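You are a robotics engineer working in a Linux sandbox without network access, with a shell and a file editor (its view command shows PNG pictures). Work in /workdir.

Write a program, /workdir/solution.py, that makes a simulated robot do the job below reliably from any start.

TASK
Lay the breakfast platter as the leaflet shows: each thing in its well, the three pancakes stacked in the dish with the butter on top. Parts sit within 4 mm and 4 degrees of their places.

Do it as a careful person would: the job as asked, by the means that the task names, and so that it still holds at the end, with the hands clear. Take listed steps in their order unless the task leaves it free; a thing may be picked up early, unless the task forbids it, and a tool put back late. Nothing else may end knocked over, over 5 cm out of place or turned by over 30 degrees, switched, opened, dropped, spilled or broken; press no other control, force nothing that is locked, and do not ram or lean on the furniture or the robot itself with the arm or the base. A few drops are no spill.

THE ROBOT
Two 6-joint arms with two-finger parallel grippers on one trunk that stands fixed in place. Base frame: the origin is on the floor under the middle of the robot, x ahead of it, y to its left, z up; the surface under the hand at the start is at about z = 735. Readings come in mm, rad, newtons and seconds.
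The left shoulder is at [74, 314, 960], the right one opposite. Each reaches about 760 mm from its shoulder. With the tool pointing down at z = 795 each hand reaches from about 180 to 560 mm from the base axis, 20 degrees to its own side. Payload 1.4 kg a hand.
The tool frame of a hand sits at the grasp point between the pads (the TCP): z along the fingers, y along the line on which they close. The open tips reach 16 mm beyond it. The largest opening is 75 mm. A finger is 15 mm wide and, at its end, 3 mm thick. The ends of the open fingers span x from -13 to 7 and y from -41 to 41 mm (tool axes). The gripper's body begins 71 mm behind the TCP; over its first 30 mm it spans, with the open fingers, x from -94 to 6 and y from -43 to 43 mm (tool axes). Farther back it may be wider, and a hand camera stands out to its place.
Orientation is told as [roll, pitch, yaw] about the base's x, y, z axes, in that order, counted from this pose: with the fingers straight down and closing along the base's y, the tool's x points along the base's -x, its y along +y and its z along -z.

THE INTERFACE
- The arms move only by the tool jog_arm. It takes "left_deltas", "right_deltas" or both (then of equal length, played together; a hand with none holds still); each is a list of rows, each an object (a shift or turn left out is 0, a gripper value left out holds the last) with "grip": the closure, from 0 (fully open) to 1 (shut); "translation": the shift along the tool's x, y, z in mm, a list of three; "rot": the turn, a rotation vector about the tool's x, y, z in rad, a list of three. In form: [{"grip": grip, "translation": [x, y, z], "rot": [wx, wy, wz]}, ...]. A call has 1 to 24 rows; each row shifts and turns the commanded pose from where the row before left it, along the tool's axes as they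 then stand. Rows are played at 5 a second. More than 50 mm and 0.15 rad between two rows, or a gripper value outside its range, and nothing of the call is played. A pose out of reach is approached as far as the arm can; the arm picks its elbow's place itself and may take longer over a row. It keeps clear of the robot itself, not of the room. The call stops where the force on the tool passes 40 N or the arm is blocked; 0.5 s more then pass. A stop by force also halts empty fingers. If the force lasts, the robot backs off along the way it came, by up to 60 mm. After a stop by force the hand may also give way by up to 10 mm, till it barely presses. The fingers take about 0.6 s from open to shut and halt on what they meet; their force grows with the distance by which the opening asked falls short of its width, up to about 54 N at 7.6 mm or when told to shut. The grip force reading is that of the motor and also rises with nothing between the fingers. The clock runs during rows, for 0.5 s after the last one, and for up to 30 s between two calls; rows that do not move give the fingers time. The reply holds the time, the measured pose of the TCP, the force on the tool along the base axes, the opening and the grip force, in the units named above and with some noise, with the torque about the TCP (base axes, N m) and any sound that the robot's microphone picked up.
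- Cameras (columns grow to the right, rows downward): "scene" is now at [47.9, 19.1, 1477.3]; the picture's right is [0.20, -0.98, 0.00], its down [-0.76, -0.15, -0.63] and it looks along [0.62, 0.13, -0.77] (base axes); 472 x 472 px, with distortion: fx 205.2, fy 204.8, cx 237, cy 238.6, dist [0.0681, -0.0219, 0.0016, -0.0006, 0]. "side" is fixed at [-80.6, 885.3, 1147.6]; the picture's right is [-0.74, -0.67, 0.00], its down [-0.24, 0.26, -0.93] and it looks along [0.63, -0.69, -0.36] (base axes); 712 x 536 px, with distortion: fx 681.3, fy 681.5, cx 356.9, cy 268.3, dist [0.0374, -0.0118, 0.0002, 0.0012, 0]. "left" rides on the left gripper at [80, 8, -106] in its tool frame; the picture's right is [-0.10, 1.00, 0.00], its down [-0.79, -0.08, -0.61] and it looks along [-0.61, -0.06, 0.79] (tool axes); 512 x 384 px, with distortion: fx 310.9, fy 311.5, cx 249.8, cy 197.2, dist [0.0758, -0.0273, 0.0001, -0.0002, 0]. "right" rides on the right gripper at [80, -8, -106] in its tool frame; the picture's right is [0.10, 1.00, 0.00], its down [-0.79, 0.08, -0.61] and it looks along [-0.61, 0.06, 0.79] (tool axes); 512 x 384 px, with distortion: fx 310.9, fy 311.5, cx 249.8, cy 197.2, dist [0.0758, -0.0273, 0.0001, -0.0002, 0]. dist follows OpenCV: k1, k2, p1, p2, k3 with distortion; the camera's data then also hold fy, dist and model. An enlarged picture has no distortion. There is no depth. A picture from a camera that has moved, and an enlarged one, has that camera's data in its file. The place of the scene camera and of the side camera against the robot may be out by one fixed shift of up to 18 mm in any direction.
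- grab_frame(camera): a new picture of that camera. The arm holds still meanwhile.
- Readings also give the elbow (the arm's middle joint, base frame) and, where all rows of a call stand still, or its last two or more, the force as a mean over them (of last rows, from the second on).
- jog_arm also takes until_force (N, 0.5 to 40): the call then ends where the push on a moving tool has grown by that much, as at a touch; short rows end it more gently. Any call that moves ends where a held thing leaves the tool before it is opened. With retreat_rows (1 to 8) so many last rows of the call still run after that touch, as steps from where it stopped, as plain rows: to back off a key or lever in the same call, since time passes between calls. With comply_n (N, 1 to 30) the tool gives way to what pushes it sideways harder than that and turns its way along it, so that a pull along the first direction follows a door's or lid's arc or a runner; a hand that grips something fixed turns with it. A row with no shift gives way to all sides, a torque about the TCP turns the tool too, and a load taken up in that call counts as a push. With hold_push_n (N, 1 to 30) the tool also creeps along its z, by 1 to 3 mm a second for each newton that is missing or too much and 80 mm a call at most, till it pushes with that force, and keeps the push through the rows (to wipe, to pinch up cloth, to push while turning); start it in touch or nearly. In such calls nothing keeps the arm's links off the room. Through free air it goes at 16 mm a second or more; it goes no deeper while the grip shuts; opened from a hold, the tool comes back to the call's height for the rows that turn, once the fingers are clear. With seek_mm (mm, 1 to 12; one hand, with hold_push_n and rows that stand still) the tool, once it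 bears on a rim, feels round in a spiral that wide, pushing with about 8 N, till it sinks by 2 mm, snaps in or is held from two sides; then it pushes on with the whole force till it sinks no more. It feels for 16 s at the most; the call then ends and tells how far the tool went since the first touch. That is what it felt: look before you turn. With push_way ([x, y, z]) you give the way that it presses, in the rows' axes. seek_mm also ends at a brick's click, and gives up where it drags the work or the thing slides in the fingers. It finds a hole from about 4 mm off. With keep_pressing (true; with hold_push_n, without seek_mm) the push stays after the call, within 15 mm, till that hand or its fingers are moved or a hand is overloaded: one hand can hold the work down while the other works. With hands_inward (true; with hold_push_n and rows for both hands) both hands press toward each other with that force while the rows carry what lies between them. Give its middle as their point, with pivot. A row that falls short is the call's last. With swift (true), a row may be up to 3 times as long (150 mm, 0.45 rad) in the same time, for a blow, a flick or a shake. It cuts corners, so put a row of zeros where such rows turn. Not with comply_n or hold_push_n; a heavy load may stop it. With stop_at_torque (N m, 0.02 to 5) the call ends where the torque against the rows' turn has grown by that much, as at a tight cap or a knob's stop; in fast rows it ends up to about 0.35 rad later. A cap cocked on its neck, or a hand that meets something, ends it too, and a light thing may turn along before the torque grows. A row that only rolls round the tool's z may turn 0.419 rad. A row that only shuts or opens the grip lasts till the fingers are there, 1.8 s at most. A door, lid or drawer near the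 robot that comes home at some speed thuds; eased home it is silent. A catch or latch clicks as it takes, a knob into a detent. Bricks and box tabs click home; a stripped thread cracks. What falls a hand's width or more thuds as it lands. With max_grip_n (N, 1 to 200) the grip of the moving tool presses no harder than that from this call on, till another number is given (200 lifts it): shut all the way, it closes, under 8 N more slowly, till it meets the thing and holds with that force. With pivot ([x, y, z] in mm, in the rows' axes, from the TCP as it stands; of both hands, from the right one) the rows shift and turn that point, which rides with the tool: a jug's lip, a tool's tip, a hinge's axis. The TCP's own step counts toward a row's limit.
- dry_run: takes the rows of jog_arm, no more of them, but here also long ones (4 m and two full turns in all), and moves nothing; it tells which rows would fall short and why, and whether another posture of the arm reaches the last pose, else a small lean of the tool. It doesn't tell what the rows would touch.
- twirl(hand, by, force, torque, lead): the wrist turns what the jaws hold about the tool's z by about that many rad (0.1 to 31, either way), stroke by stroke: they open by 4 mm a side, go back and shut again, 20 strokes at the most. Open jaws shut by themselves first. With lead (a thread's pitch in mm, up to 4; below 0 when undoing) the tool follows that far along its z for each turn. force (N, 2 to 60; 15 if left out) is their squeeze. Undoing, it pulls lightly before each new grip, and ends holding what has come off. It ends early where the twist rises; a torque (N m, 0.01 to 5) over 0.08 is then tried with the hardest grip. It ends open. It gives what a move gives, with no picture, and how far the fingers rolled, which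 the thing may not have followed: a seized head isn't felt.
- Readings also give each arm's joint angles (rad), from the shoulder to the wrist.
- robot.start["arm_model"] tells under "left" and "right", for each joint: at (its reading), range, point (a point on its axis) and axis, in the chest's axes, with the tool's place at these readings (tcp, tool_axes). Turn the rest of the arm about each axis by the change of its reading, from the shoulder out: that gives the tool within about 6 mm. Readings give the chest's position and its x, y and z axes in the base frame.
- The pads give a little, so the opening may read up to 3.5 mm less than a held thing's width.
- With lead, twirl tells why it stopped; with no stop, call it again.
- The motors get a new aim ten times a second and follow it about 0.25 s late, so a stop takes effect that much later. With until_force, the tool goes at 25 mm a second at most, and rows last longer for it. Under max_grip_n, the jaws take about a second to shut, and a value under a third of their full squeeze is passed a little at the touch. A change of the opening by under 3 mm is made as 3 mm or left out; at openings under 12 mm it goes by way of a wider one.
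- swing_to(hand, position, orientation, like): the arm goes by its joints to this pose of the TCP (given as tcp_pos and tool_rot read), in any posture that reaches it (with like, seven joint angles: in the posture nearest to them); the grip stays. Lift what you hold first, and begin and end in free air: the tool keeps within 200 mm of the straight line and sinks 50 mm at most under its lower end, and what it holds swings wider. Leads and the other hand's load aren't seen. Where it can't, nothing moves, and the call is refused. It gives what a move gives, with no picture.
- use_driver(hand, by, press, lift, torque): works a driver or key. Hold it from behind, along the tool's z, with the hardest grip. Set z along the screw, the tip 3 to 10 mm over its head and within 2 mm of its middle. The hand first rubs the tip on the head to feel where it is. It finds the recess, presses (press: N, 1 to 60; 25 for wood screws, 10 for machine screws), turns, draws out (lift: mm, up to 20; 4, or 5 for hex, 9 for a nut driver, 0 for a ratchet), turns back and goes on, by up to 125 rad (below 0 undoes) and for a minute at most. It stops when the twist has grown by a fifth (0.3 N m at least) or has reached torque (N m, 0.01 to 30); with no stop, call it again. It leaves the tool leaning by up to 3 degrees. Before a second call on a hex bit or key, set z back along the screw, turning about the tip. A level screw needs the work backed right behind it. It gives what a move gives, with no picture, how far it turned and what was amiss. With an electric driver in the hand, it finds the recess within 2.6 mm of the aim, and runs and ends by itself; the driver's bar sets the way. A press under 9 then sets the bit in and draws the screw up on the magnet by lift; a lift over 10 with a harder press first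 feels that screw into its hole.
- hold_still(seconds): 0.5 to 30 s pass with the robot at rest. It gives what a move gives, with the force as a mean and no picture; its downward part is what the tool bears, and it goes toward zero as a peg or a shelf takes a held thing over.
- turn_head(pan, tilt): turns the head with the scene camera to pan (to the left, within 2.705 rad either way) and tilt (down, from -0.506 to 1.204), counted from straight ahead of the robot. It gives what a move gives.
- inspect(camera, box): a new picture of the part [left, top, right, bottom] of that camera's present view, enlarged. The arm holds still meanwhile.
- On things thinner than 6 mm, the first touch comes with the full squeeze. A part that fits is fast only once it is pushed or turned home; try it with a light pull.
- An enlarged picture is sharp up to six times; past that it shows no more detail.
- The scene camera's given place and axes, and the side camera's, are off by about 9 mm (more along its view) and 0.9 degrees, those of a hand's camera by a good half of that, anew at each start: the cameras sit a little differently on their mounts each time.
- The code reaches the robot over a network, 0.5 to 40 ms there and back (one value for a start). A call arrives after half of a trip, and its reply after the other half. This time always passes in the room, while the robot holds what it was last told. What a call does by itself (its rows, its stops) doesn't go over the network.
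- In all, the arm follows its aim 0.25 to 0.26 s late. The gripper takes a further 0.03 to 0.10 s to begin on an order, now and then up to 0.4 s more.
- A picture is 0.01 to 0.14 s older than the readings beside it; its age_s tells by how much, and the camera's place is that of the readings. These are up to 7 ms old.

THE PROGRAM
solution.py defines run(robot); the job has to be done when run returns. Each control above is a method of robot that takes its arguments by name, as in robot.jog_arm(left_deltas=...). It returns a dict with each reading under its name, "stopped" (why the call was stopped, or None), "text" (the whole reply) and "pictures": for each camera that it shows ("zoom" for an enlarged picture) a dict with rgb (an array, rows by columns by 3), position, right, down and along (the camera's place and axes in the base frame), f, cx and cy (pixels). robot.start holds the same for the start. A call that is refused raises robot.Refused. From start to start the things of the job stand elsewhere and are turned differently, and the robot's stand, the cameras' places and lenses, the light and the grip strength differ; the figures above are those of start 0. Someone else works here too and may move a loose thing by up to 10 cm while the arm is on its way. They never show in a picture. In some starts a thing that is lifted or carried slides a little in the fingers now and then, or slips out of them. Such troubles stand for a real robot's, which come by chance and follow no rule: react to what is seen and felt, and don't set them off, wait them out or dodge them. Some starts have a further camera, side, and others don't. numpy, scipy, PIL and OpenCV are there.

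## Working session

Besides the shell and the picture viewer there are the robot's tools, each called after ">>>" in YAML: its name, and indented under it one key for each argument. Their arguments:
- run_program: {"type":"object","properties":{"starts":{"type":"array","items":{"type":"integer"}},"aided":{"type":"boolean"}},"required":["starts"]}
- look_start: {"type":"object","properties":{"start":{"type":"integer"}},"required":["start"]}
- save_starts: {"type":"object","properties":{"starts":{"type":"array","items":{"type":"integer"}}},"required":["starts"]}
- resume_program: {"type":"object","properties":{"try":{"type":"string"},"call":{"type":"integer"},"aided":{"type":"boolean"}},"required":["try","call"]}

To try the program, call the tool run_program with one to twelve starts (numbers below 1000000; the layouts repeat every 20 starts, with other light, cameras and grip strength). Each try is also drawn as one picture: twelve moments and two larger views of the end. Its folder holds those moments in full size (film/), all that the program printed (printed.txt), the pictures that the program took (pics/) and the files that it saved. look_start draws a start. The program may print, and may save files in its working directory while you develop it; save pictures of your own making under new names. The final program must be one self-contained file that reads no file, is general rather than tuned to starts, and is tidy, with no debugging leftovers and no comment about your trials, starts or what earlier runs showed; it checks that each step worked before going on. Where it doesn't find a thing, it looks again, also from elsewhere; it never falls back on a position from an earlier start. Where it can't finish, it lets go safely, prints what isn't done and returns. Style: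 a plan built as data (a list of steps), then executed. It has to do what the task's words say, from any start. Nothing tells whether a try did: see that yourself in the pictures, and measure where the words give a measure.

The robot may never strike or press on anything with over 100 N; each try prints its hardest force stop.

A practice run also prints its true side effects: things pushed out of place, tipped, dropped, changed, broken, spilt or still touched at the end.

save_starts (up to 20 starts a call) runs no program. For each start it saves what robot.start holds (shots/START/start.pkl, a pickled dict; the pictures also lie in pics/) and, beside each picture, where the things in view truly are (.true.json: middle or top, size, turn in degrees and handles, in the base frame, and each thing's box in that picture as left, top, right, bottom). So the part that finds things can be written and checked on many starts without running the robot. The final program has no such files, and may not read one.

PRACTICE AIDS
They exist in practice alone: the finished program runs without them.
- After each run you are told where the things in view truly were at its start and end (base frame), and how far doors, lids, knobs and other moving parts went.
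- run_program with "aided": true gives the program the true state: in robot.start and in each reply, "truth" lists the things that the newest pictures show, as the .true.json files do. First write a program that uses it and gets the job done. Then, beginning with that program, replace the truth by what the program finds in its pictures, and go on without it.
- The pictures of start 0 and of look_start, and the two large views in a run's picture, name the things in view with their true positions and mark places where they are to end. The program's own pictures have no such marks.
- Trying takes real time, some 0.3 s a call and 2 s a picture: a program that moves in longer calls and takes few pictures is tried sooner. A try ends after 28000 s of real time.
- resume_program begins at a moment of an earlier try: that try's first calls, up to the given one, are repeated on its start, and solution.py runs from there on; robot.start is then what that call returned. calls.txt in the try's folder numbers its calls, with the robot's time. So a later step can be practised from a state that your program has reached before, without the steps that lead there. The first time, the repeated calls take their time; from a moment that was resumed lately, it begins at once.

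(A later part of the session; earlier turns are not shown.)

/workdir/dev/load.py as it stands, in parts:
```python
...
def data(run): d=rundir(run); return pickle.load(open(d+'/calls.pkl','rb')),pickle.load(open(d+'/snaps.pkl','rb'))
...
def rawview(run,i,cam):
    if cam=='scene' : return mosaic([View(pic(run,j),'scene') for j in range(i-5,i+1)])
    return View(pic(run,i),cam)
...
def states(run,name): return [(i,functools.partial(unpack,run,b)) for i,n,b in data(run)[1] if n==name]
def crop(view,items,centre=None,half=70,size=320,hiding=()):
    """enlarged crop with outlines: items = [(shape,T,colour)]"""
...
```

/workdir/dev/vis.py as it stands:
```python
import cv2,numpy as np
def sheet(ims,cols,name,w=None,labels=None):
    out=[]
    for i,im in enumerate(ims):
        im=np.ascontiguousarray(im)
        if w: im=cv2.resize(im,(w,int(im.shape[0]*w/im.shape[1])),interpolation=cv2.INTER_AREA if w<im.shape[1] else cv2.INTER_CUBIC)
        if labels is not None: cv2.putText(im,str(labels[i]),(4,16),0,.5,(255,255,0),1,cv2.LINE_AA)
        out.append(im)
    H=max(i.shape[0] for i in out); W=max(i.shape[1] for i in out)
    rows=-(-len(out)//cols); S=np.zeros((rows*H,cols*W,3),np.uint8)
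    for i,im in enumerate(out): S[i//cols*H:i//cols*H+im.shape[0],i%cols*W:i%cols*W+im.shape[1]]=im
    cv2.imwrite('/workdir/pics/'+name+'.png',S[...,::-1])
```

```bash
cd /workdir/dev; cat src/i_planner.py src/j_arm.py
```

```text
# ---------------------------------------------------------------- planning

CLUTTER_TOP = TABLE + 125
MOVE_COST = 3.
# Spare opening, room around the fingers, whether unknown things count, and the cost of doing without.
CLEARANCES = ((4, 0, False, 7), (4, 2, False, 2), (9, 2, False, 1), (9, 4, False, .8), (18, 4, False, .6),
              (18, 10, False, .4), (9, 2, True, 2.5))
GRAZE = 2.5         # how far the fingertips may be aimed into a surface if there is no other way
SLIDE = 30.         # how far a load may slide down in the fingers unnoticed


class Room:
    """What a hand has to keep clear of."""

    def __init__(self, world, without=None):
        self.heights, self.failures = world.heights(without), world.failures

        def slab(margin):
            covered = (np.abs(grid_in(world.slab.pose)) < np.add((155, 440), margin)).all(-1)
            return covered * np.float32(world.slab.pose[2, 3] + 30 + margin)
        self.solid = np.maximum.reduce([self.heights, world.leaflet, slab(4)])
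        self.feared = np.maximum.reduce([self.solid, slab(14), world.clutter * np.float32(CLUTTER_TOP)])
        self.front, self.grown = world.slab.pose[0, 3] + 155, {}

    def gap(self, points, margin, feared=False):
        """The least height of the points above anything within `margin` mm of them."""
        if (margin, feared) not in self.grown:
            self.grown[margin, feared] = cv2.dilate(self.feared if feared else self.solid, disc(margin)).reshape(-1)
        return (points[..., 2] - self.grown[margin, feared][cells(points)]).min(-1)

    def hand_gap(self, hand, q, T, opening, margin, feared=False):
        """The same for a whole hand; its body and wrist are given more room than its fingers."""
        return np.minimum.reduce([self.gap(finger_points(T, opening), margin, feared),
                                  self.gap(apply(T, BODY_POINTS), margin + 6, feared) - margin - 2,
                                  self.gap(motor_centres(hand, q, T), margin + 36, feared) - MOTOR_RADIUS - margin])


def posture(model, T):
    """Joint angles for tool poses, and a cost for lying near the arm's limits: infinite beyond them."""
    q, spare = joints_for(model.hand, inverse(model.base()) @ T)
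    slack = np.minimum(q - model.values[2] - JOINT_RANGE[0], JOINT_RANGE[1] - q + model.values[2]).min(-1)
    cost = np.maximum(45 - spare, 0) / 25 + np.maximum(25 - spare, 0) / 6 + np.maximum(.25 - slack, 0) * 6
    return q, np.where((spare > 4) & (slack > .08), cost, np.inf)


def strain(model, T, width, room):
    """How awkward it is to hold something of that width with the tool at each of the poses T."""
    q, cost = posture(model, T)
    tilt = np.arccos(np.clip(-T[..., 2, 2], -1, 1)) / DEG
    ok = np.isfinite(cost) & (tilt < 63) & (np.abs(T[..., 2, 1]) < .5)
    width = np.broadcast_to(width, cost.shape)
    ok[ok] = room.hand_gap(model.hand, q[ok], T[ok], width[ok] + 4, 0) > -GRAZE
    q, T, tilt, width = q[ok], T[ok], tilt[ok], width[ok]
    extra = (tilt / 40) ** 2 + (np.maximum(tilt - 35, 0) / 15) ** 2 + 5 * np.abs(T[:, 2, 1])
    for spare, margin, feared, price in CLEARANCES:
        extra += price * (room.hand_gap(model.hand, q, T, np.minimum(width + spare, FULL_OPENING), margin, feared) < .8)
    for hand, tool in room.failures:
        extra += 2.5 * (hand == model.hand) * (angle_between(tool, T) < .35) * (np.linalg.norm((T - tool)[:, :3, 3], axis=1) < 30)
    gap = trunk_gap(model.hand, q - model.bend(q))
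    cost[ok] += np.where(gap > 0, extra + np.maximum(22 - gap, 0) / 6, np.inf)
    return np.where(ok, cost, np.inf)


def way_out(T):
    """A direction that leads straight out from between the fingers: upward, and close to the robot also away from it."""
    way = np.array([np.clip((235 - T[0, 3]) / 100, 0, .45), 0, 1])
    return unit(way - (way @ T[:3, 1]) * T[:3, 1])


def levelled(T, depth=8.):
    """Tool poses turned about their pads until the fingers close on a level line."""
    y = unit(T[..., :3, 1] * (1, 1, 0))
    z = unit(T[..., :3, 2] - y * (y * T[..., :3, 2]).sum(-1, keepdims=True))
    level = T.copy()
    level[..., :3, :] = np.stack([np.cross(y, z), y, z, T[..., :3, 3] + depth * (T[..., :3, 2] - z)], -1)
    return level


LYING = spun([rot_y(np.pi / 2)], 12)
# How each kind may be put down on the way; upright if it is not listed.
RESTING_ATTITUDES = {'cup': spun(FLAT, 12) + spun([rot_y(-np.pi / 2) @ rot_z(a * DEG) for a in (-124, 0, 124)], 6),
                     'butter': spun(FLAT, 4, np.pi / 2), 'fork': spun(FLAT, 12), 'spoon': spun(FLAT, 12),
                     'napkin': LYING, 'cruet': FLAT + LYING, 'pot': FLAT + LYING, 'egg cup': FLAT + LYING,
                     'egg': spun([rot_y(1.85)], 12)}
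RISK_OF_ROLLING = {'egg': 4., 'cruet': .7, 'cup': 12., 'pot': 25., 'egg cup': 12.}      # the cost of putting a thing down on its side


def cradled(cup, world):
    """The poses in which an egg cup holds an egg that does not point up yet."""
    if cup.pose[2, 2] < .99 or not world.on_platter(cup.pose):
        return []
    return [(pose(R, cup.pose[:3, 3] + (34.4 - 3 * R[2, 2] ** 2) * UP + 4.6 * R[:, 2]), 0.) for R in tilts((25, 8), (50, 12), (75, 12))]


def resting_places(world, thing, room, count=14):
    """Poses, well spread, at which a thing can be left for a moment; each with a cost."""
    shape, platter = thing.shape, world.platter
    high, low = cv2.dilate(room.feared, disc(8)).reshape(-1), cv2.erode(room.heights, disc(8)).reshape(-1)
    spots = apply(platter, np.insert(np.mgrid[-170:171:10, -400:401:10].reshape(2, -1).T, 2, 0, axis=1).astype(float))
    places = [place for cup in world.others() if thing.kind == 'egg' and cup.kind == 'egg cup' for place in cradled(cup, world)]
    for R in RESTING_ATTITUDES.get(thing.kind, FLAT):
        points = shape.points[:150] @ R.T
        lift = -(shape.vertices @ R[2]).min()
        under = cells(spots[:, None] + points)
        level = high[under].max(1)
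        flat = (level - low[under].min(1) < .5) & (level < PLATTER_TOP + 1) & world.on_table[under].all(1)
        free = np.c_[spots[flat, :2], level[flat]]
        chosen = []
        if len(free):
            nearest = 60 + np.abs(free[:, 1] - platter[1, 3]).max() - np.abs(free[:, 1] - platter[1, 3])
            while len(chosen) < count and nearest.max() > 30:
                chosen.append(free[nearest.argmax()])
                nearest = np.minimum(nearest, np.linalg.norm(free - chosen[-1], axis=1) * (1.3 - np.abs(free[:, 1] - platter[1, 3]) / 500))
        risk = RISK_OF_ROLLING.get(thing.kind, 0.) * (R[2, 2] < .5)
        places += [(pose(R, spot + lift * UP), risk) for spot in chosen]
    return places


@dataclass
class Move:
    """One pick and place: the hand, the tool's pose in the thing's frame, and where the thing is to go."""
    hand: str
    grasp: np.ndarray
    held: np.ndarray            # the thing's pose in the tool's frame once the fingers have shut
    width: float
    target: np.ndarray
    final: bool


def plan_move(world, models, thing, goal, ready=None):
    """The first move of the easiest way to the goal, or to any resting place if there is no goal.

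    `ready` is a hand that hovers over the thing, with its tool's pose; grasps close to that are preferred.
    """
    room, table = Room(world, thing), GRASPS[thing.kind]

    def strains(tools, spare=0):
        return np.array([strain(models[hand], tools, table.width + spare, room) for hand in SIDES])

    def release_strains(tools):
        """The load never sits in the fingers just as planned: a release costs more if that can spoil it."""
        return strains(tools) + 3 * np.isinf(sum(strains(tools @ pose(rot_y(a)), 2) for a in (-3 * DEG, 3 * DEG)))

    tools = thing.pose @ table.poses
    slant = np.abs(tools[..., 2, 1])
    pick = np.hstack([strains(tools, 3), strains(levelled(tools), 3 + 12 * slant) + np.where(slant < .6, 12 * slant, np.inf)])
    pick, tools = pick + table.cost, np.vstack([tools, levelled(tools)])
    if ready is not None:
        pick[list(SIDES).index(ready[0])] -= np.maximum(1.2 - 2 * angle_between(ready[1], tools), 0)
    places = [] if goal is None else [(goal, 0.)]
    put = np.array([1.3 * release_strains(T @ table.poses).min(1) for T, _ in places]).reshape((-1,) + pick[:, 0].shape)
    if goal is None or (pick.min(1) + put[0]).min() > MOVE_COST + 2:
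        stops = resting_places(world, thing, room)
        there = np.array([strains(T @ table.poses, 3).min(1) + risk / 2 for T, risk in stops]).reshape((-1,) + put.shape[1:])
        onward = np.zeros(len(stops)) if goal is None else np.full(len(stops), np.inf)
        for _ in range(0 if goal is None else 3):
            best = np.concatenate([put, there + onward[:, None, None]]).min(0)
            onward = (there + table.cost + best).min((1, 2)) + MOVE_COST
        places, put = places + stops, np.concatenate([put, there + onward[:, None, None]])
    total = pick.min(1) + put
    if not np.isfinite(total).any():
        raise Hopeless(f'no way to move the {thing.kind}')
    place, hand, grasp = np.unravel_index(total.argmin(), total.shape)
    variant, target = pick[hand, :, grasp].argmin(), places[place][0]
    move = Move(list(SIDES)[hand], inverse(thing.pose) @ tools[variant, grasp], inverse(table.poses[variant % len(table.poses), grasp]),
                table.width[grasp], target, target is goal)
    move.cost = total.min()
    return move


def viewpoints(model, room, target, distance, leans, margin=16):
    """Tool poses in free air from which the hand's camera sees a point ahead of the fingers; their joint angles; costs."""
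    mount = model.mount()
    sight = mount[:3, :3] @ unit(np.array([0, -.27, 1]))
    upright = pose(aligning(DOWN @ sight, -UP) @ DOWN)
    upright[:3, 3] = distance * UP - upright[:3, :3] @ mount[:3, 3]
    T = np.array([pose(lean @ rot_z(roll), target) for lean in leans for roll in around(18)]) @ upright
    q, cost = posture(model, T)
    ok = np.isfinite(cost) & (T[:, 2, 2] < -.3)
    ok[ok] = room.hand_gap(model.hand, q[ok], T[ok], FULL_OPENING, margin, True) > margin
    ok[ok] = trunk_gap(model.hand, q[ok] - model.values[2]) > 15
    return T[ok], q[ok], cost[ok]


def within_reach(model, T):
    """Tool poses drawn toward the shoulder, and turned at the wrist, as far as is needed to reach them."""
    base = model.base()
    for _ in range(3):
        lack = np.maximum(5 - joints_for(model.hand, inverse(base) @ T)[1], 0)
        wrist = T[..., :3, 3] - T[..., :3, :3] @ WRIST_TO_TCP
        T = shifted(T, unit((shoulder(model.hand) - wrist) * (1, 1, 0)) * lack[..., None])
    q = np.clip(joints_for(model.hand, inverse(base) @ T)[0], *(JOINT_RANGE + model.values[2] + [[.06], [-.06]]))
    return base @ forward(model.hand, q)


def crossing(model, start, end, level):
    """Tool poses from one pose to another; with `level`, such that a load turns about the vertical where it can."""
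    hand, base, t = model.hand, model.base(), np.linspace(0, 1, 25)[:, None]
    q0, q1 = (joints_for(hand, inverse(base) @ T)[0] for T in (start, end))
    path = base @ forward(hand, q0 + t * (q1 - q0))
    change = end[:3, :3] @ start[:3, :3].T
    yaw = 2 * np.arctan2(change[1, 0] - change[0, 1], 1 + np.trace(change))
    for spin in sorted(yaw + np.array([-2, 0, 2]) * np.pi, key=abs) if level else ():
        rest, even = turn_of(rot_z(-spin) @ change), path.copy()
        even[:, :3, :3] = [rot_z(spin * s) @ turn(rest * s) @ start[:3, :3] for s in t.ravel()]
        q, cost = posture(model, within_reach(model, even))
        if np.isfinite(cost[2:-2]).all() and np.abs(np.diff(q, axis=0)).max() < .5:
            return even
    return path


def arch(heights):
    """The lowest curve over these heights that does not sag anywhere."""
    i, j, k = np.ogrid[(slice(len(heights)),) * 3]
    chords = heights[i] + (heights[j] - heights[i]) * (k - i) / np.maximum(j - i, 1)
    return np.where((i <= k) & (k <= j), chords, -np.inf).max((0, 1))


def way_over(model, room, start, end, opening, load=None, margin=16):
    """Three legs of tool poses: up, across just above everything on the way, and down. A load stays in front of the robot."""
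    across = crossing(model, start, end, load is not None)
    if load is not None:
        across[:, 0, 3] += arch(np.maximum(room.front + margin - apply(across, load)[..., 0].min(1), 0))
    for _ in range(2):
        q = joints_for(model.hand, inverse(model.base()) @ across)[0]
        gap = room.hand_gap(model.hand, q, across, opening, margin, True)
        if load is not None:
            gap = np.minimum(gap, room.gap(apply(across, load), margin, True) - SLIDE)
        across[:, 2, 3] = arch(across[:, 2, 3] + np.maximum(margin - gap, 0))
        across = within_reach(model, across)
    up, down = (within_reach(model, np.array([shifted(T, share * (top - T)[:3, 3]) for share in np.linspace(0, 1, 6)]))
                for T, top in ((start, across[0]), (end, across[-1])))
    return [up, across, down[::-1]]


# ---------------------------------------------------------------- moving an arm

FRICTION = np.array([.007, .0055, .012, .0135, .015, .0145])    # how far a moving joint trails its aim,
BURDEN = np.array([0, .0024, 0, 0, 0, 0])                       # how much more for each N m that it bears,
TAUT = np.array([.6, 0, 0, .25, .6, .6])                        # and the share of this that takes up its play at rest
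RELUCTANCE = np.array([1.5, 1.2, 2., 1., .6, .7])               # against using each joint for a small correction
JOINT_SETS = np.array(list(product((0, 1), repeat=6)))
LIFTER = np.eye(6)[1]                                           # the joint that raises and lowers the whole arm


def reading(reply, hand):
    return pose(Rotation.from_euler('xyz', reply[hand + '_tool_rot']).as_matrix() @ DOWN, reply[hand + '_tcp_pos'])


def within(across, along, degrees):
    """A leeway for a twist: level and vertical shifts in mm, and turns."""
    return np.array([across, across, along] + [degrees * DEG] * 3)


def closure(opening):
    return float(np.clip(1 - opening / FULL_OPENING, 0, 1))


class Arm:
    """One arm. All poses that it takes and gives are true poses in the world's frame."""

    def __init__(self, robot, hand):
        self.robot, self.hand = robot, hand
        self.command = reading(robot.start, hand)
        self.model = ArmModel(hand, inverse(self.command) @ View(robot.start['pictures'][hand], hand).told)
        self.offset = np.eye(4)         # a correction of the model that holds near the present pose
        self.in_step = True             # whether `command` is known to be the robot's own
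        self.parked = False
        self.sag = np.zeros(6)          # how far the joints would rest from their aims if there were no friction
        self.way = np.zeros(6)          # the way in which each joint last moved
        self.load = self.held = None    # the thing in the hand, and its pose in the tool's frame
        self.load_width = 0.
        self.note(robot.start)

    def note(self, reply):
        self.reply, self.opening = reply, reply[self.hand + '_opening']
        self.joints = joints_for(self.hand, reading(reply, self.hand))[0]

    @property
    def aim(self):
        return joints_for(self.hand, self.command)[0]

    @property
    def q(self):
        """The joint readings, less the twist that the motors' effort puts into them."""
        return self.joints + self.model.bend(self.joints, self.aim - self.joints) - self.model.bend(self.joints)

    @property
    def tool(self):
        return self.offset @ self.model.tool(self.joints, self.aim - self.joints)

    def near(self, T, angle, distance):
        return angle_between(self.tool, T) < angle and np.linalg.norm((T - self.tool)[:2, 3]) < distance

    # -- talking to the robot

    def jog(self, rows, **options):
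        """Play rows; tell whether they were all in reach."""
        self.parked = False
        self.note(self.robot.jog_arm(**{self.hand + '_deltas': rows}, **options))
        stopped, text = self.reply['stopped'], self.reply['text']
        if self.load is not None and (self.opening < self.load_width / 2 - 2 or 'left the tool' in text):
            self.load.pose = self.tool @ self.held
            self.load.lose()
            self.load = self.held = None
            stopped = stopped or 'it lost its load'
        if self.reply['stopped'] or 'out of reach' in text:
            self.command, self.in_step = reading(self.reply, self.hand), bool(self.reply['stopped'])
            self.get_in_step()
        if stopped or 'leant on' in text:
            raise Trouble(f'the {self.hand} arm stopped: {stopped or "it touched something"}')
        return 'out of reach' not in text

    def get_in_step(self):
        """Give the robot a fresh command, as its own is unknown after a row that fell short."""
        if not self.in_step:
            T = forward(self.hand, self.joints + self.sag)
            try:
                self.note(self.robot.swing_to(
                    hand=self.hand, position=T[:3, 3].tolist(), like=self.reply[self.hand + '_joint angles'],
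                    orientation=Rotation.from_matrix(T[:3, :3] @ DOWN).as_euler('xyz').tolist()))
                self.command, self.in_step = T, True
            except self.robot.Refused:
                pass

    def play(self, aims, grip=None):
        """Give the motors one aim after another, a row for each unless the step is too long for one."""
        aims, reached = list(aims), True
        while aims:
            rows = []
            while aims and len(rows) < 24:
                step, change = inverse(self.command) @ forward(self.hand, aims[0]), aims[0] - self.aim
                parts = int(max(np.linalg.norm(step[:3, 3]) / 40, np.linalg.norm(turn_of(step)) / .12, np.abs(change).max() / .2)) + 1
                T = forward(self.hand, self.aim + change / parts if parts > 1 else aims.pop(0))
                step, self.command = inverse(self.command) @ T, T
                rows.append({'translation': step[:3, 3].tolist(), 'rot': turn_of(step).tolist()})
            if grip is not None:
                rows[0]['grip'], grip = grip, None
            reached = self.jog(rows)
        return reached

    # -- allowing for friction

    def lead(self, q, way):
        """How far the aims have to lead joints at q to move each one its way, or to leave it be."""
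        return self.sag + np.where(way, way, TAUT * self.way) * (FRICTION + BURDEN * np.abs(gravity_torque(self.hand, q)))

    def drive(self, path, ways, grip=None):
        """Move the joints along a path, then ease off until friction holds them; tell whether it was all in reach."""
        aims = [q + self.lead(q, way) for q, way in zip(path, ways)]
        self.way = np.where(ways[-1], ways[-1], self.way)
        reached = self.play(aims + aims[-1:] * 2 + [path[-1] + self.lead(path[-1], np.zeros(6))], grip)
        self.get_in_step()
        return reached

    def learn_sag(self, change):
        self.sag = np.clip(self.sag + change, -.06, .06)

    def follow(self, legs, pace=30., grip=None):
        """Go along legs of tool poses, at about `pace` mm a row."""
        path, ways = [self.q], [np.zeros(6)]
        for leg in legs:
            q = self.model.readings_for(inverse(self.offset) @ leg)
            length = np.maximum(np.linalg.norm(np.diff(leg[:, :3, 3], axis=0), axis=1), 270 * np.abs(np.diff(q, axis=0)).max(1))
            run = np.r_[0, np.cumsum(length)]
            if run[-1] < 1:
                continue
            at = np.linspace(0, run[-1], int(run[-1] / pace) + 2)
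            q = np.stack([np.interp(at, run, column) for column in q.T], 1)
            for here, step in zip(q, np.gradient(q, axis=0)):
                path.append(here)
                ways.append(np.where(np.abs(step) > .0015, np.sign(step), ways[-1]))
        if self.drive(path[1:] or path, ways[1:] or ways, grip):
            self.learn_sag(.6 * (path[-1] - self.q) * np.abs(ways[-1]))

    def travel(self, T, room, opening=None, margin=16):
        """Go to a pose by way of free air, opening the fingers to a given width on the way."""
        self.offset = np.eye(4)
        load = None if self.load is None else apply(self.held, self.load.shape.points[:200])
        legs = way_over(self.model, room, self.tool, within_reach(self.model, T), max(self.opening, opening or 0), load, margin)
        self.follow(legs, 36 if load is None else 28, None if opening is None else closure(opening))

    def go_straight(self, T, grip=None):
        start = self.tool
        step = twist_between(start, T, start[:3, 3])
        path = np.array([twisted(start, s * step, start[:3, 3]) for s in np.linspace(0, 1, 6)])
        self.follow([within_reach(self.model, path)], 10, grip)

    def rise(self, by):
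        self.go_straight(shifted(self.tool, by * way_out(self.tool)))

    def miss(self, T, point):
        return twist_between(self.tool, T, apply(self.tool, point))

    def jacobian(self, point):
        """How each joint moves and turns a point in the tool's frame."""
        tool, pivots, axes = chain(self.hand, self.q)
        return np.c_[np.cross(axes, apply(tool, point) - pivots), axes].T

    def correction(self, T, point, leeway, reluctance):
        """Joint steps toward T. No joint goes just where it is told, so as few are used as will do."""
        J, miss = self.jacobian(point) / leeway[:, None], self.miss(T, point) / leeway
        used = J.T * JOINT_SETS[..., None]
        steps = np.linalg.solve(used @ used.transpose(0, 2, 1) + 200 * np.eye(6), used @ miss[:, None])[..., 0]
        return steps[(((miss - steps @ J.T) ** 2 + 200 * steps ** 2).sum(1) + JOINT_SETS @ reluctance).argmin()]

    def settle(self, T, point, leeway, tries, hover=None):
        """Edge the tool toward T until a point in the tool's frame is near enough; return what that point still lacks.

        With `hover`, a least and a greatest height, stay that far short of T, so that the lifting joint alone can do the rest.
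        """
        for attempt in range(tries + 1):
            step = self.correction(T, point, leeway * (1 + attempt / 14), RELUCTANCE - (3 * LIFTER if hover else 0))
            lack, lift = self.miss(T, point)[:3], self.jacobian(point)[:3, 1]
            if hover:
                lack -= lift * lack[2] / lift[2]
                step[1] = 0 if hover[0] < -lift[2] * step[1] < hover[1] else step[1] + np.mean(hover) / lift[2]
            goal, way = self.q + step, np.sign(step)
            if attempt == tries or not step.any() or not self.drive([goal] * 2, [way] * 2):
                break
            stuck = (goal - self.q) * way > np.abs(step) - .0012
            self.learn_sag(.5 * (goal - self.q) * np.abs(way) + .3 * stuck * (self.lead(goal, way) - self.sag) * np.abs(way))
        log('settle', attempt, bool(hover), self.miss(T, point)[2])
        return lack

    def set_down(self, T, point):
        """Go the last few mm down to T, pressing gently on whatever comes first; return what the point still lacks."""
        lack = self.miss(T, point)[:3]
        for extra in (1.5, 3.5, 5):
            before, step = lack[2], LIFTER * (lack[2] - extra) / self.jacobian(point)[2, 1]
            self.drive([self.q + share * step for share in (.1, .4, .7, 1)], [LIFTER] * 4)
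            lack = self.miss(T, point)[:3]
            if lack[2] > -1.2 or (extra > 1.5 and lack[2] < before + 1):
                break
        return lack

    # -- fingers and camera

    def shut(self, force):
        """Close the fingers until they stand still."""
        self.jog([{'grip': 1.}, {}], max_grip_n=force)
        for _ in range(4):
            before = self.opening
            self.jog([{}])
            if before - self.opening < .6:
                break
        self.load_width = self.opening

    def open(self, width):
        self.load = self.held = None
        self.jog([{'grip': closure(width)}, {}])

    def look(self):
        view = View(self.robot.grab_frame(camera=self.hand)['pictures'][self.hand], self.hand)
        view.pose = self.tool @ self.model.mount()
        view.blockers = [apply(self.tool, hand_triangles(self.opening))]
        view.slack = .3
        if self.load is not None:
            self.load.pose = self.tool @ self.held
        return view
```

```bash
cd /workdir/dev; cat load.py | head -80; cat hook.py | head -70; cat drop.py; cat snap.py; ls /workdir; ls /workdir/tries 2>/dev/null | tail -20
```

```text
"""state(run, call, name) -> (job, args) as they were when that method was entered"""
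import sys,pickle,glob,zlib,io,cv2,numpy as np,functools
sys.path.insert(0,'/workdir/dev')
import sol
from sol import *
import vis
np.set_printoptions(precision=2,suppress=True,linewidth=220)
def rundir(run): return glob.glob(f'/workdir/runs/{run}*' if '_' not in run else f'/workdir/runs/{run.replace("_","_start")}')[0]
@functools.lru_cache(4)
def data(run): d=rundir(run); return pickle.load(open(d+'/calls.pkl','rb')),pickle.load(open(d+'/snaps.pkl','rb'))
def pic(run,i):
    p=list(data(run)[0][1][i-1][2]['pictures'].values())[0]; return dict(p,rgb=cv2.imdecode(p['rgb'],1))
@functools.lru_cache(30)
def rawview(run,i,cam):
    if cam=='scene' : return mosaic([View(pic(run,j),'scene') for j in range(i-5,i+1)])
    return View(pic(run,i),cam)
def unpack(run,blob):
    import copy; seen={}
    class U(pickle.Unpickler):
        def persistent_load(s,p):
            if p[0]=='robot': return None
            if p[0]=='class': return getattr(sol,p[1])
            if p[1] not in seen:
                v=copy.copy(rawview(run,p[2],p[3])); v.idx=p[2]; v.pose,v.slack,v.blockers=p[4:7]; seen[p[1]]=v
            return seen[p[1]]
    s,a,k=U(io.BytesIO(zlib.decompress(blob))).load(); return s,a
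def state(run,call,name,nth=0): return unpack(run,[b for i,n,b in data(run)[1] if i==call and n==name][nth])
def states(run,name): return [(i,functools.partial(unpack,run,b)) for i,n,b in data(run)[1] if n==name]
def crop(view,items,centre=None,half=70,size=320,hiding=()):
    """enlarged crop with outlines: items = [(shape,T,colour)]"""
    c=items[0][1][:3,3] if centre is None else centre
    uv=view.project(c); r=half/view.mm_per_pixel(c); k=size/(2*r)
    im=cv2.warpAffine(np.ascontiguousarray(view.rgb).astype(np.uint8),np.array([[k,0,size/2-k*uv[0]],[0,k,size/2-k*uv[1]]]),(size,size),flags=cv2.INTER_CUBIC)
    for shape,T,col in items:
        pts=outline(shape,T,view,hiding or view.blockers,120)[0]
        for p in (view.project(pts)-uv)*k+size/2: cv2.circle(im,(int(p[0]*4),int(p[1]*4)),4,col,-1,cv2.LINE_AA,2)
    return im
def fmt(a):
    if isinstance(a,Thing): return a.kind
    if isinstance(a,Fit): return 'p%s z%s g%.2f m%s s%s c%.2f'%(a.pose[:3,3].round(1),a.pose[:3,2],a.grade,np.array(a.match),np.array(a.sight),a.closeness)
    if isinstance(a,(float,np.floating)): return '%.2f'%a
    if isinstance(a,tuple): return ' '.join(map(fmt,a))
    return str(a)
def verbose(): sol.log=lambda *a: print(*map(fmt,a))


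# ---- dev hook
import pickle, time, traceback, sys
np.set_printoptions(precision=1, suppress=True, linewidth=220)
CALLS = []; LINES = []; REPLAY = False
def fmt(a):
    if isinstance(a, Thing): return a.kind
    if isinstance(a, Fit): return 'p%s z%s g%.2f m%s s%s' % (a.pose[:3, 3], np.array2string(a.pose[:3, 2], precision=2), a.grade, ','.join('%.2f' % x for x in a.match), ','.join('%.2f' % x for x in a.sight))
    if isinstance(a, (float, np.floating)): return '%.2f' % a
    if isinstance(a, tuple): return ' '.join(map(fmt, a))
    return str(a)
def log(*a): LINES.append('[%d] ' % len(CALLS) + ' '.join(map(fmt, a)))
_print = print
def print(*a): log('PRINT', *a); _print(*a)
class Spy:
    def __init__(s, robot): s.r = robot; s.start = robot.start; s.Refused = robot.Refused
    def __getattr__(s, name):
        def call(**k):
            try: r = getattr(s.r, name)(**k)
            except s.r.Refused as e: CALLS.append((name, k, {'refused': str(e)})); raise
            d = dict(r); d['pictures'] = {c: dict(p, rgb=cv2.imencode('.png', np.ascontiguousarray(p['rgb']))[1]) for c, p in (r.get('pictures') or {}).items()}
            CALLS.append((name, k, d)); return r
        return call
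_run = run
def run(robot):
    t0 = time.time()
    try: _run(Spy(robot))
    except Exception: log(traceback.format_exc()); _print(traceback.format_exc()[-900:])
    log('end', 'real %.0f' % (time.time() - t0), 'MB', __import__('resource').getrusage(0).ru_maxrss // 1024)
    if not REPLAY:
        pickle.dump((dict(robot.start), CALLS), open('calls.pkl', 'wb')); open('log.txt', 'w').write('\n'.join(LINES) + '\n')

# ---- dev: practise recovery by letting go of some loads in mid-carry
_travel = Arm.travel
_DROP = {}
def _dropping(s, T, room, opening=None, margin=16):
    if not _DROP:
        rng = np.random.default_rng(int(abs(s.robot.start['left_tcp_pos'][0] * 977 + s.robot.start['right_tcp_pos'][1] * 31)))
        kinds = ['dish', 'pancake', 'butter', 'egg cup', 'cruet', 'pot', 'egg', 'lid', 'cup', 'napkin', 'spoon', 'fork']
        _DROP.update({k: rng.uniform(.2, .8) for k in rng.permutation(kinds)[:4]}); _DROP['-'] = 0
    if s.load is not None and s.load.kind in _DROP:
        k = int(25 * _DROP.pop(s.load.kind)); thing = s.load
        s.offset = np.eye(4)
        up, across, down = way_over(s.model, room, s.tool, within_reach(s.model, T), s.opening, apply(s.held, thing.shape.points[:200]), margin)
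        play = Arm.play
        def late(arm, aims, grip=None):
            aims = list(aims); Arm.play = play; jog = arm.jog
            def opened(rows, **o):
                if len(rows) > 7 and arm.load is not None and left[0] <= len(rows) + 5:
                    rows[max(len(rows) - 7, 0)]['grip'] = closure(arm.opening + 12); arm.load = None
                left[0] -= len(rows)
                return jog(rows, **o)
            left = [len(aims)]; arm.jog = opened
            try: return play(arm, aims, grip)
            finally: del arm.jog
        Arm.play = late; held = s.held
        s.follow([up, across[:k + 3]], 28); Arm.play = play
        if s.load is not None: s.open(s.opening + 12)
        thing.pose = s.tool @ held; log('PRINT practice drop', thing.kind, thing.pose[:3, 3]); thing.lose(); s.load = s.held = None
        raise Trouble('practice drop')
    return _travel(s, T, room, opening, margin)
Arm.travel = _dropping

# ---- dev snapshots
import zlib
SNAPS = []
_vinit = View.__init__
def _vi(s, p, c): _vinit(s, p, c); s.idx = len(CALLS)
View.__init__ = _vi
import io
class _P(pickle.Pickler):
    def persistent_id(s, o):
        if isinstance(o, Spy): return ('robot',)
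        if isinstance(o, View): return ('view', id(o), o.idx, o.camera, o.pose, o.slack, o.blockers)
        if isinstance(o, type) and o.__name__ in ('Job', 'Arm', 'ArmModel', 'World', 'Thing', 'Step', 'Move', 'Fit'): return ('class', o.__name__)
def _wrap(cls, name):
    f = getattr(cls, name)
    def g(s, *a, **k):
        b = io.BytesIO(); _P(b).dump((s, a, k)); SNAPS.append((len(CALLS), name, zlib.compress(b.getvalue(), 1)))
        return f(s, *a, **k)
    setattr(cls, name, g)
for _n in ('measure', 'measure_held', 'spot', 'anchor', 'pick', 'approach', 'deliver', 'survey'):
    if hasattr(Job, _n): _wrap(Job, _n)
_run2 = run
def run(robot):
    try: _run2(robot)
    finally:
        if not REPLAY: pickle.dump(SNAPS, open('snaps.pkl', 'wb'))
dev
pics
runs
shots
solution.py
start0
```

```bash
cd /workdir/dev; ls /workdir/runs | tail -12; ls /workdir/runs/026_start44; grep -n "butter\|PRINT" /workdir/runs/026_start44/log.txt | grep -v option | cut -c1-170 | head -90
```

```text
025_start4
025_start6
025_start7
025_start8
026_start43
026_start44
026_start47
026_start49
026_start53
026_start55
026_start56
026_start57
calls.pkl
calls.txt
film
film.png
log.txt
pics
printed.txt
snaps.pkl
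solution.py
10:[9] spot butter p[202.4 305.7 755.2] z[-0.25  0.37  0.89] g0.93 m0.93 s1.00
46:[76] confirm butter p[202.5 305.7 755.2] z[-0.25  0.37  0.89] g0.89 m0.89 s1.00 [ 0.2 -0.1 -0. ] 0.07
138:[194] measure butter p[202.1 307.4 750.8] z[-0.01  0.02  1.  ] g0.89 m0.78,1.00 s1.00,1.00
141:[200] pick butter left 2.92 True tilt 15.78 open 44.20 miss [-1.1 -0.3 -0.3] opening 0.00 40.50
142:[200] PRINT butter: the fingers did not close on the butter as expected
143:[204] measure butter p[268.1 316.8 750.6] z[-0.  0.  1.] g1.00 m1.00 s1.00
144:[207] measure butter p[268.7 317.4 750.6] z[0. 0. 1.] g1.00 m1.00,1.00 s1.00,1.00
147:[213] pick butter left -1.17 True tilt 0.13 open 44.20 miss [ 0.1 -0.   0.3] opening 20.90 4.80
149:[218] held butter p[332.4  73.8 867.5] z[0. 0. 1.] g0.98 m0.98 s0.65 [0.3 0.1 0.4] [-0.1  0.1  0.1]
151:[220] held butter p[331.9  73.7 837.2] z[0. 0. 1.] g1.00 m1.00 s0.65 [-0.  -0.   0.2] [ 0.  -0.  -0.1]
159:[226] measure butter p[331.2  73.2 830.6] z[ 0. -0.  1.] g1.00 m1.00 s1.00
163:[229] measure butter p[331.1  73.6 830.7] z[ 0. -0.  1.] g1.00 m1.00,1.00 s1.00,1.00
164:[229] error butter [0.6 0.1 0.4] 0.14
190:[267] PRINT practice drop cruet [ 515.4 -278.3  816. ]
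191:[267] PRINT cruet: practice drop
193:[276] confirm butter p[331.2  73.1 830.7] z[-0. -0.  1.] g0.95 m0.95 s1.00 [ 0.1 -0.5 -0. ] 0.22
225:[323] PRINT cruet: no way to move the cruet
229:[336] confirm butter p[331.3  73.1 830.7] z[-0. -0.  1.] g0.96 m0.96 s1.00 [ 0.2 -0.4 -0. ] 0.73
352:[506] PRINT practice drop cup [ 400.6 -110.3  889.3]
353:[506] PRINT cup: practice drop
355:[515] confirm butter p[331.3  73.1 830.7] z[-0. -0.  1.] g0.93 m0.93 s1.00 [ 0.2 -0.5 -0. ] 0.63
388:[557] PRINT practice drop napkin [391.4 143.8 868. ]
389:[557] PRINT napkin: practice drop
391:[566] confirm butter p[330.8  74.8 830.7] z[-0.  0.  1.] g0.59 m0.59 s1.00 [-0.2  1.3  0. ] 6.72
461:[657] PRINT practice drop fork [ 319.4 -242.7  797.4]
462:[657] PRINT fork: practice drop
464:[667] confirm butter p[329.5  67.4 830.7] z[0. 0. 1.] g0.20 m0.48 s1.00 [-1.6 -6.2 -0. ] 2.72
468:[669] measure butter p[329.9  67.4 830.3] z[-0. -0.  1.] g0.40 m0.40 s1.00
469:[669] missing butter p[329.8  68.9 834. ] z[ 0.03 -0.35  0.94] g0.44 m0.44 s1.00
494:[677] spot butter p[ 479.4 -355.   755.2] z[-0.02  0.6   0.8 ] g0.09 m0.31 s1.00
529:[708] spot butter p[ 479.4 -354.9  755.4] z[-0.02  0.6   0.8 ] g0.10 m0.31 s1.00
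531:[710] spot butter p[361.9 290.4 750.7] z[-0.  0.  1.] g0.14 m1.00 s0.11
533:[712] spot butter p[461.7 307.1 773.2] z[0.25 0.53 0.81] g0.33 m0.82 s1.00
535:[714] spot butter p[ 517.  -181.5  742.8] z[0.01 0.   1.  ] g0.09 m0.50 s0.48
537:[716] spot butter p[175.6 395.4 742.7] z[ 0. -0.  1.] g0.12 m0.65 s0.72
539:[718] spot butter p[ 333.9 -126.3  743.5] z[-0.33 -0.07  0.94] g0.07 m0.91 s0.42
541:[720] spot butter p[474.9 312.1 762. ] z[-0.12  0.42  0.9 ] g0.28 m0.80 s1.00
543:[722] spot butter p[582.6  25.1 742.7] z[ 0. -0.  1.] g0.02 m0.38 s1.00
544:[724] spot butter p[284.3 535.  745. ] z[0. 0. 1.] g0.35 m0.96 s0.23
546:[726] spot butter p[ 202.2 -155.7  751. ] z[-0.01  0.05  1.  ] g0.21 m0.50 s0.66
547:[728] spot butter p[274.1 536.9 742.6] z[-0. -0.  1.] g0.27 m0.97 s0.16
548:[732] spot butter p[ 199.4 -362.1  756. ] z[-0.12 -0.46  0.88] g0.21 m0.42 s1.00
549:[736] spot butter p[479.4 325.  774. ] z[-0.38  0.12  0.92] g0.27 m0.77 s1.00
550:[740] spot butter p[ 486.7 -147.4  756.3] z[ 0.45 -0.22  0.87] g0.14 m0.39 s0.88
551:[744] spot butter p[489.5 510.3 750.7] z[-0.   -0.01  1.  ] g0.18 m0.51 s0.58
552:[749] spot butter p[ 195.4 -246.5  750.6] z[ 0. -0.  1.] g0.20 m0.46 s0.51
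553:[753] spot butter p[198.9 408.2 752. ] z[ 0.04 -0.08  1.  ] g0.16 m0.49 s0.64
554:[756] spot butter p[ 185.2 -170.4  756. ] z[-0.22  0.39  0.89] g0.15 m0.40 s1.00
555:[760] spot butter p[528.5 396.6 751.5] z[-0.16  0.01  0.99] g0.17 m0.51 s0.60
556:[765] spot butter p[ 429.3 -365.7  751.2] z[-0.07 -0.01  1.  ] g0.12 m0.43 s0.69
557:[765] PRINT butter: the butter is nowhere to be seen
567:[775] spot butter p[497.1 350.8 750.6] z[-0. -0.  1.] g0.10 m0.32 s1.00
569:[777] spot butter p[360.2 290.3 750.7] z[-0.01  0.    1.  ] g0.15 m1.00 s0.13
571:[779] spot butter p[467.7 323.3 750.4] z[0.09 0.18 0.98] g0.29 m0.75 s1.00
573:[781] spot butter p[ 513.2 -172.4  750.7] z[-0.01  0.11  0.99] g0.11 m0.51 s0.52
575:[783] spot butter p[328.7 289.6 752. ] z[ 0.03 -0.36  0.93] g0.14 m0.42 s0.69
577:[785] spot butter p[ 280.8 -226.4  766.8] z[0.03 0.01 1.  ] g0.09 m1.00 s0.12
579:[787] spot butter p[473.5 316.  755.7] z[0.21 0.09 0.97] g0.28 m0.78 s1.00
581:[789] spot butter p[584.9  86.7 742.6] z[-0. -0.  1.] g0.03 m0.32 s1.00
582:[791] spot butter p[286.  531.7 750.7] z[0.02 0.   1.  ] g0.41 m0.93 s0.26
584:[793] spot butter p[ 468.3 -146.   751.8] z[0.11 0.08 0.99] g0.16 m0.43 s0.68
585:[795] spot butter p[292.  532.6 750.3] z[-0.08  0.01  1.  ] g0.45 m0.87 s0.29
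586:[799] spot butter p[ 191.4 -290.   753.1] z[ 0.33 -0.03  0.94] g0.16 m0.28 s1.00
587:[803] spot butter p[478.2 327.2 774.6] z[-0.15 -0.36  0.92] g0.28 m0.75 s1.00
588:[807] spot butter p[ 488.2 -145.6  753.2] z[-0.18 -0.13  0.98] g0.14 m0.38 s0.91
589:[811] spot butter p[275.7 512.1 750.7] z[-0.  0.  1.] g0.23 m0.58 s0.42
590:[816] spot butter p[ 195.9 -253.8  755.7] z[0.53 0.09 0.85] g0.21 m0.45 s0.63
591:[820] spot butter p[310.  511.  750.7] z[0. 0. 1.] g0.16 m0.51 s0.58
592:[823] spot butter p[ 186.1 -267.4  751.8] z[0.05 0.09 1.  ] g0.14 m0.46 s0.64
593:[827] spot butter p[527.9 395.4 751.7] z[-0.14  0.01  0.99] g0.16 m0.51 s0.57
594:[832] spot butter p[ 434.1 -365.2  751.5] z[-0.07 -0.02  1.  ] g0.14 m0.47 s0.62
595:[832] PRINT butter: the butter is nowhere to be seen
605:[842] spot butter p[495.3 289.9 752.8] z[-0.2   0.09  0.98] g0.17 m0.52 s1.00
607:[844] spot butter p[353.2 290.3 750.9] z[-0.01  0.    1.  ] g0.17 m1.00 s0.16
609:[846] spot butter p[461.  307.9 772.4] z[0.31 0.51 0.8 ] g0.33 m0.84 s1.00
611:[848] spot butter p[ 516.4 -179.1  743.7] z[0.02 0.03 1.  ] g0.09 m0.49 s0.49
613:[850] spot butter p[176.1 379.8 742.6] z[ 0. -0.  1.] g0.09 m0.58 s1.00
615:[852] spot butter p[ 347.3 -125.9  743. ] z[ 0.01 -0.13  0.99] g0.11 m0.91 s0.38
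617:[854] spot butter p[474.7 312.4 762.2] z[-0.17  0.37  0.91] g0.27 m0.83 s1.00
619:[856] spot butter p[580.  -49.1 742.7] z[ 0. -0.  1.] g0.02 m0.35 s1.00
620:[858] spot butter p[334.8 536.2 743.2] z[-0.01  0.04  1.  ] g0.12 m0.72 s0.46
622:[860] spot butter p[ 486.7 -198.7  750.6] z[0. 0. 1.] g0.12 m0.36 s0.54
623:[862] spot butter p[292.2 530.7 750.1] z[ 0.09 -0.5   0.86] g0.50 m0.81 s0.35
624:[866] spot butter p[ 198.2 -361.9  756. ] z[-0.13 -0.46  0.88] g0.20 m0.41 s1.00
625:[870] spot butter p[479.8 324.9 774.4] z[-0.37  0.15  0.92] g0.27 m0.73 s1.00
626:[874] spot butter p[ 488.9 -145.3  753.8] z[-0.14 -0.14  0.98] g0.14 m0.38 s0.91
627:[878] spot butter p[276.2 512.  750.8] z[-0.01  0.01  1.  ] g0.21 m0.59 s0.46
628:[883] spot butter p[ 194.6 -246.1  750.6] z[0. 0. 1.] g0.17 m0.45 s0.47
629:[887] spot butter p[315.4 510.9 750.6] z[-0. -0.  1.] g0.15 m0.51 s0.54
630:[890] spot butter p[ 185.2 -170.5  755.7] z[-0.22  0.34  0.91] g0.14 m0.40 s1.00
```

```bash
cd /workdir/dev; sed -n '350,480p' /workdir/runs/026_start44/log.txt | grep -v "option\|settle\|anchor" | cut -c1-150; cat > t44.py <<'E'
from load import *
run='026_44'
ims=[];lab=[]
for i,f in states(run,'survey'):
    if 480<i<700:
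        job,a=f(); w=job.world; v=rawview(run,i+8 if False else next(j for j in range(i+6,i+20) if data(run)[0][1][j-1][0]=='inspect' and data(run)[0][1][j][0]!='inspect'),'scene'); v.pose=job.head@v.told; v.blockers=[]
        b=[t for t in w.things if t.kind=='butter'][0]
        ims.append(crop(v,[],centre=np.array([331,73,810.]),half=70,size=400)); lab.append(str(i))
for i,f in states(run,'measure'):
    if 660<i<680:
        job,(t,v)=f(); ims.append(crop(v,[(t.shape,t.pose,(0,255,0))],half=50,size=400)); lab.append('%d %s'%(i,t.kind))
vis.sheet(ims,3,'t44',w=400,labels=lab)
E
python t44.py
```

```text
[504] pick cup right -0.72 True tilt 7.30 open 75.00 miss [-0.5  0.7  1.4] opening 57.20 30.80
[506] PRINT practice drop cup [ 400.6 -110.3  889.3]
[506] PRINT cup: practice drop
[515] confirm butter p[331.3  73.1 830.7] z[-0. -0.  1.] g0.93 m0.93 s1.00 [ 0.2 -0.5 -0. ] 0.63
[515] confirm egg p[431.3 -61.6 801.2] z[0.01 0.02 1.  ] g0.73 m0.73 s1.00 [-0.4  0.2 -0. ] -0.13
[515] confirm lid p[446.  111.1 792.7] z[0. 0. 1.] g0.92 m0.92 s1.00 [ 0.8  0.2 -0. ] -0.28
[515] confirm cruet p[442.9  30.3 789.8] z[ 0. -0.  1.] g0.92 m0.92 s1.00 [-0.4 -0.5 -0. ] 0.16
[515] confirm napkin p[ 310.6 -176.5  759. ] z[ 0.99 -0.14 -0.01] g0.73 m0.73 s1.00 [ 0.   0.5 -0. ] -0.79
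[515] confirm spoon p[ 213.2 -399.   751.3] z[-0.02  0.    1.  ] g0.95 m0.95 s1.00 [-0.1  0.2  0. ] -0.02
[515] confirm fork p[ 278.1 -232.5  750.9] z[0. 0. 1.] g0.96 m0.96 s1.00 [ 0.6  0.4 -0. ] -1.47
[515] spot cup p[ 441.  -154.8  772.4] z[-0.01  0.    1.  ] g0.87 m0.93 s1.00
[517] measure cup p[ 439.9 -154.6  772.3] z[0.   0.01 1.  ] g0.94 m0.92,0.96 s1.00,1.00
[524] pick cup right -0.71 True tilt 7.22 open 75.00 miss [-0.   0.3  0.2] opening 57.20 25.30
[527] held cup p[306.5 -71.9 810.3] z[0.01 0.01 1.  ] g0.87 m0.87 s0.94 [-0.5  0.3 -0.2] [ 0.2  0.1 -0.4]
[529] held cup p[309.2 -67.8 787.2] z[-0.  0.  1.] g0.92 m0.92 s0.94 [ 0.1 -0.  -0.1] [0.  0.1 0.3]
[533] above [-0.3 -0.3  0. ]
[535] down [ 0.9  0.5 -1.7] 5.50
[536] opened 16 [-0.1  0.   0. ]
[539] measure cup p[306.2 -67.3 774.5] z[-0.  0.  1.] g0.93 m0.93 s1.00
[542] measure cup p[306.4 -66.9 774.7] z[-0.  0.  1.] g0.91 m0.92,0.89 s1.00,1.00
[542] error cup [-1.2 -0.5  0.3] 0.31
[547] measure napkin p[ 311.2 -175.9  759.2] z[ 0.99 -0.14 -0.01] g0.83 m0.74,0.95 s1.00,0.70
[555] pick napkin left 3.74 True tilt 23.48 open 45.00 miss [ 0.2 -0.4  1.2] opening 31.70 13.10
[557] PRINT practice drop napkin [391.4 143.8 868. ]
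[557] PRINT napkin: practice drop
[566] confirm butter p[330.8  74.8 830.7] z[-0.  0.  1.] g0.59 m0.59 s1.00 [-0.2  1.3  0. ] 6.72
[566] confirm egg p[431.3 -61.6 801.2] z[0.01 0.02 1.  ] g0.70 m0.70 s1.00 [-0.3  0.2  0. ] -0.03
[566] confirm lid p[445.7 111.8 792.7] z[0. 0. 1.] g0.97 m0.97 s1.00 [ 0.5  0.9 -0. ] -0.18
[566] confirm cruet p[443.2  30.3 789.8] z[ 0. -0.  1.] g0.93 m0.93 s1.00 [-0.2 -0.5 -0. ] 0.25
[566] confirm cup p[306.8 -67.2 774.7] z[-0. -0.  1.] g0.97 m0.97 s1.00 [ 0.3 -0.3  0. ] 0.97
[566] confirm spoon p[ 213.5 -399.3  751.3] z[-0.02  0.    1.  ] g0.96 m0.96 s1.00 [ 0.2 -0.1  0. ] 0.01
[566] confirm fork p[ 278.3 -232.7  750.9] z[0. 0. 1.] g0.96 m0.96 s1.00 [ 0.7  0.2 -0. ] -1.45
[566] spot napkin p[407.3  57.2 791.2] z[0.93 0.36 0.06] g0.86 m0.86 s0.93
[568] measure napkin p[405.7  56.4 793. ] z[0.93 0.36 0.07] g0.88 m0.87,0.89 s0.93,0.85
[575] pick napkin left 1.45 True tilt 23.82 open 41.00 miss [-0.3 -0.4 -1.2] opening 31.70 9.80
[578] held napkin p[353.5 216.  796.8] z[ 1.   -0.03 -0.06] g0.91 m0.91 s0.88 [-0.9  0.6  4.1] [0.2 3.5 0.8]
[580] held napkin p[352.  221.3 773.4] z[ 1.  0. -0.] g0.92 m0.92 s0.88 [ 0.   0.  -0.1] [0.  0.1 0. ]
[583] above [ 0.6 -0.6  0. ]
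[585] down [ 2.2 -1.4 -1.6] 5.00
[586] opened 16 [-0.  -0.3 -0. ]
[589] measure napkin p[351.5 221.3 761.4] z[ 1.  0. -0.] g0.91 m0.91 s0.82
[591] measure napkin p[349.8 220.6 762. ] z[1. 0. 0.] g0.92 m0.90,0.93 s0.82,1.00
[591] error napkin [-1.5  1.2  0.7] 0.58
[596] measure spoon p[ 213.8 -398.8  751.5] z[-0.04  0.01  1.  ] g0.96 m0.95,0.98 s1.00,0.66
[605] pick spoon right 16.44 False tilt 12.48 open 37.20 miss [-0.1 -0.2  0.9] opening 19.10 30.40
[610] held spoon p[ 346.5 -288.7  787.7] z[-0.    0.01  1.  ] g0.95 m0.95 s0.40 [-0.2  0.2  0.5] [-0.3  0.7  0.1]
[613] above [-0.1  0.2  0. ]
[614] down [-1.  -1.3 -0.6] 0
[615] opened 16 [0.1 0.4 0.1]
[618] measure spoon p[ 349.6 -285.2  750.7] z[-0.   -0.01  1.  ] g1.00 m1.00 s0.66
[618] error spoon [   7.7 -270.6   -2.2] 60.00
[621] measure spoon p[ 349.3 -283.9  750.6] z[ 0. -0.  1.] g0.98 m1.00,0.96 s0.66,0.73
[627] pick spoon right 5.81 True tilt 8.03 open 26.90 miss [ 0.9 -0.2 -0.6] opening 5.00 31.70
[631] held spoon p[340.9 -14.6 792.1] z[0.03 0.01 1.  ] g0.75 m0.75 s0.39 [-0.4 -0.  -0.2] [0.4 1.7 1. ]
[633] held spoon p[342.8 -15.4 765.9] z[0. 0. 1.] g0.76 m0.76 s0.39 [-0.  -0.2 -0. ] [ 0.   0.2 -0.3]
[634] above [0.3 0.  0. ]
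[635] down [ 1.9  0.8 -0.5] 4.00
[636] opened 16 [0.4 0.6 0.7]
[639] measure spoon p[340.3 -14.3 753. ] z[-0.  0.  1.] g0.83 m0.83 s0.71
[642] measure spoon p[341.3 -14.9 752.9] z[-0. -0.  1.] g0.74 m0.69,0.77 s0.71,1.00
[642] error spoon [-0.7 -0.3  0. ] 0.06
[645] measure fork p[ 278.7 -232.6  751.2] z[0.03 0.01 1.  ] g0.90 m0.88,0.92 s1.00,0.84
[655] pick fork right 4.88 False tilt 1.80 open 26.90 miss [-0.4 -0.4  1. ] opening 5.00 32.00
[657] PRINT practice drop fork [ 319.4 -242.7  797.4]
[657] PRINT fork: practice drop
[667] confirm butter p[329.5  67.4 830.7] z[0. 0. 1.] g0.20 m0.48 s1.00 [-1.6 -6.2 -0. ] 2.72
[669] measure butter p[329.9  67.4 830.3] z[-0. -0.  1.] g0.40 m0.40 s1.00
[669] missing butter p[329.8  68.9 834. ] z[ 0.03 -0.35  0.94] g0.44 m0.44 s1.00
[669] confirm pancake p[331.4  75.8 810.9] z[0. 0. 1.] g0.50 m0.50 s1.00 [-0.4  2.6 -0. ] -0.09
[671] measure pancake p[329.4  78.8 815.1] z[ 0.06 -0.09  0.99] g0.89 m0.89 s1.00
[673] measure pancake p[329.3  79.8 811.1] z[0. 0. 1.] g0.75 m0.79,0.71 s1.00,1.00
[673] confirm egg p[431.3 -61.6 801.2] z[0.01 0.02 1.  ] g0.68 m0.68 s1.00 [-0.3  0.2 -0. ] -0.04
[673] confirm lid p[444.8 113.4 792.7] z[0. 0. 1.] g0.94 m0.94 s1.00 [-0.4  2.6 -0. ] 0.05
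```

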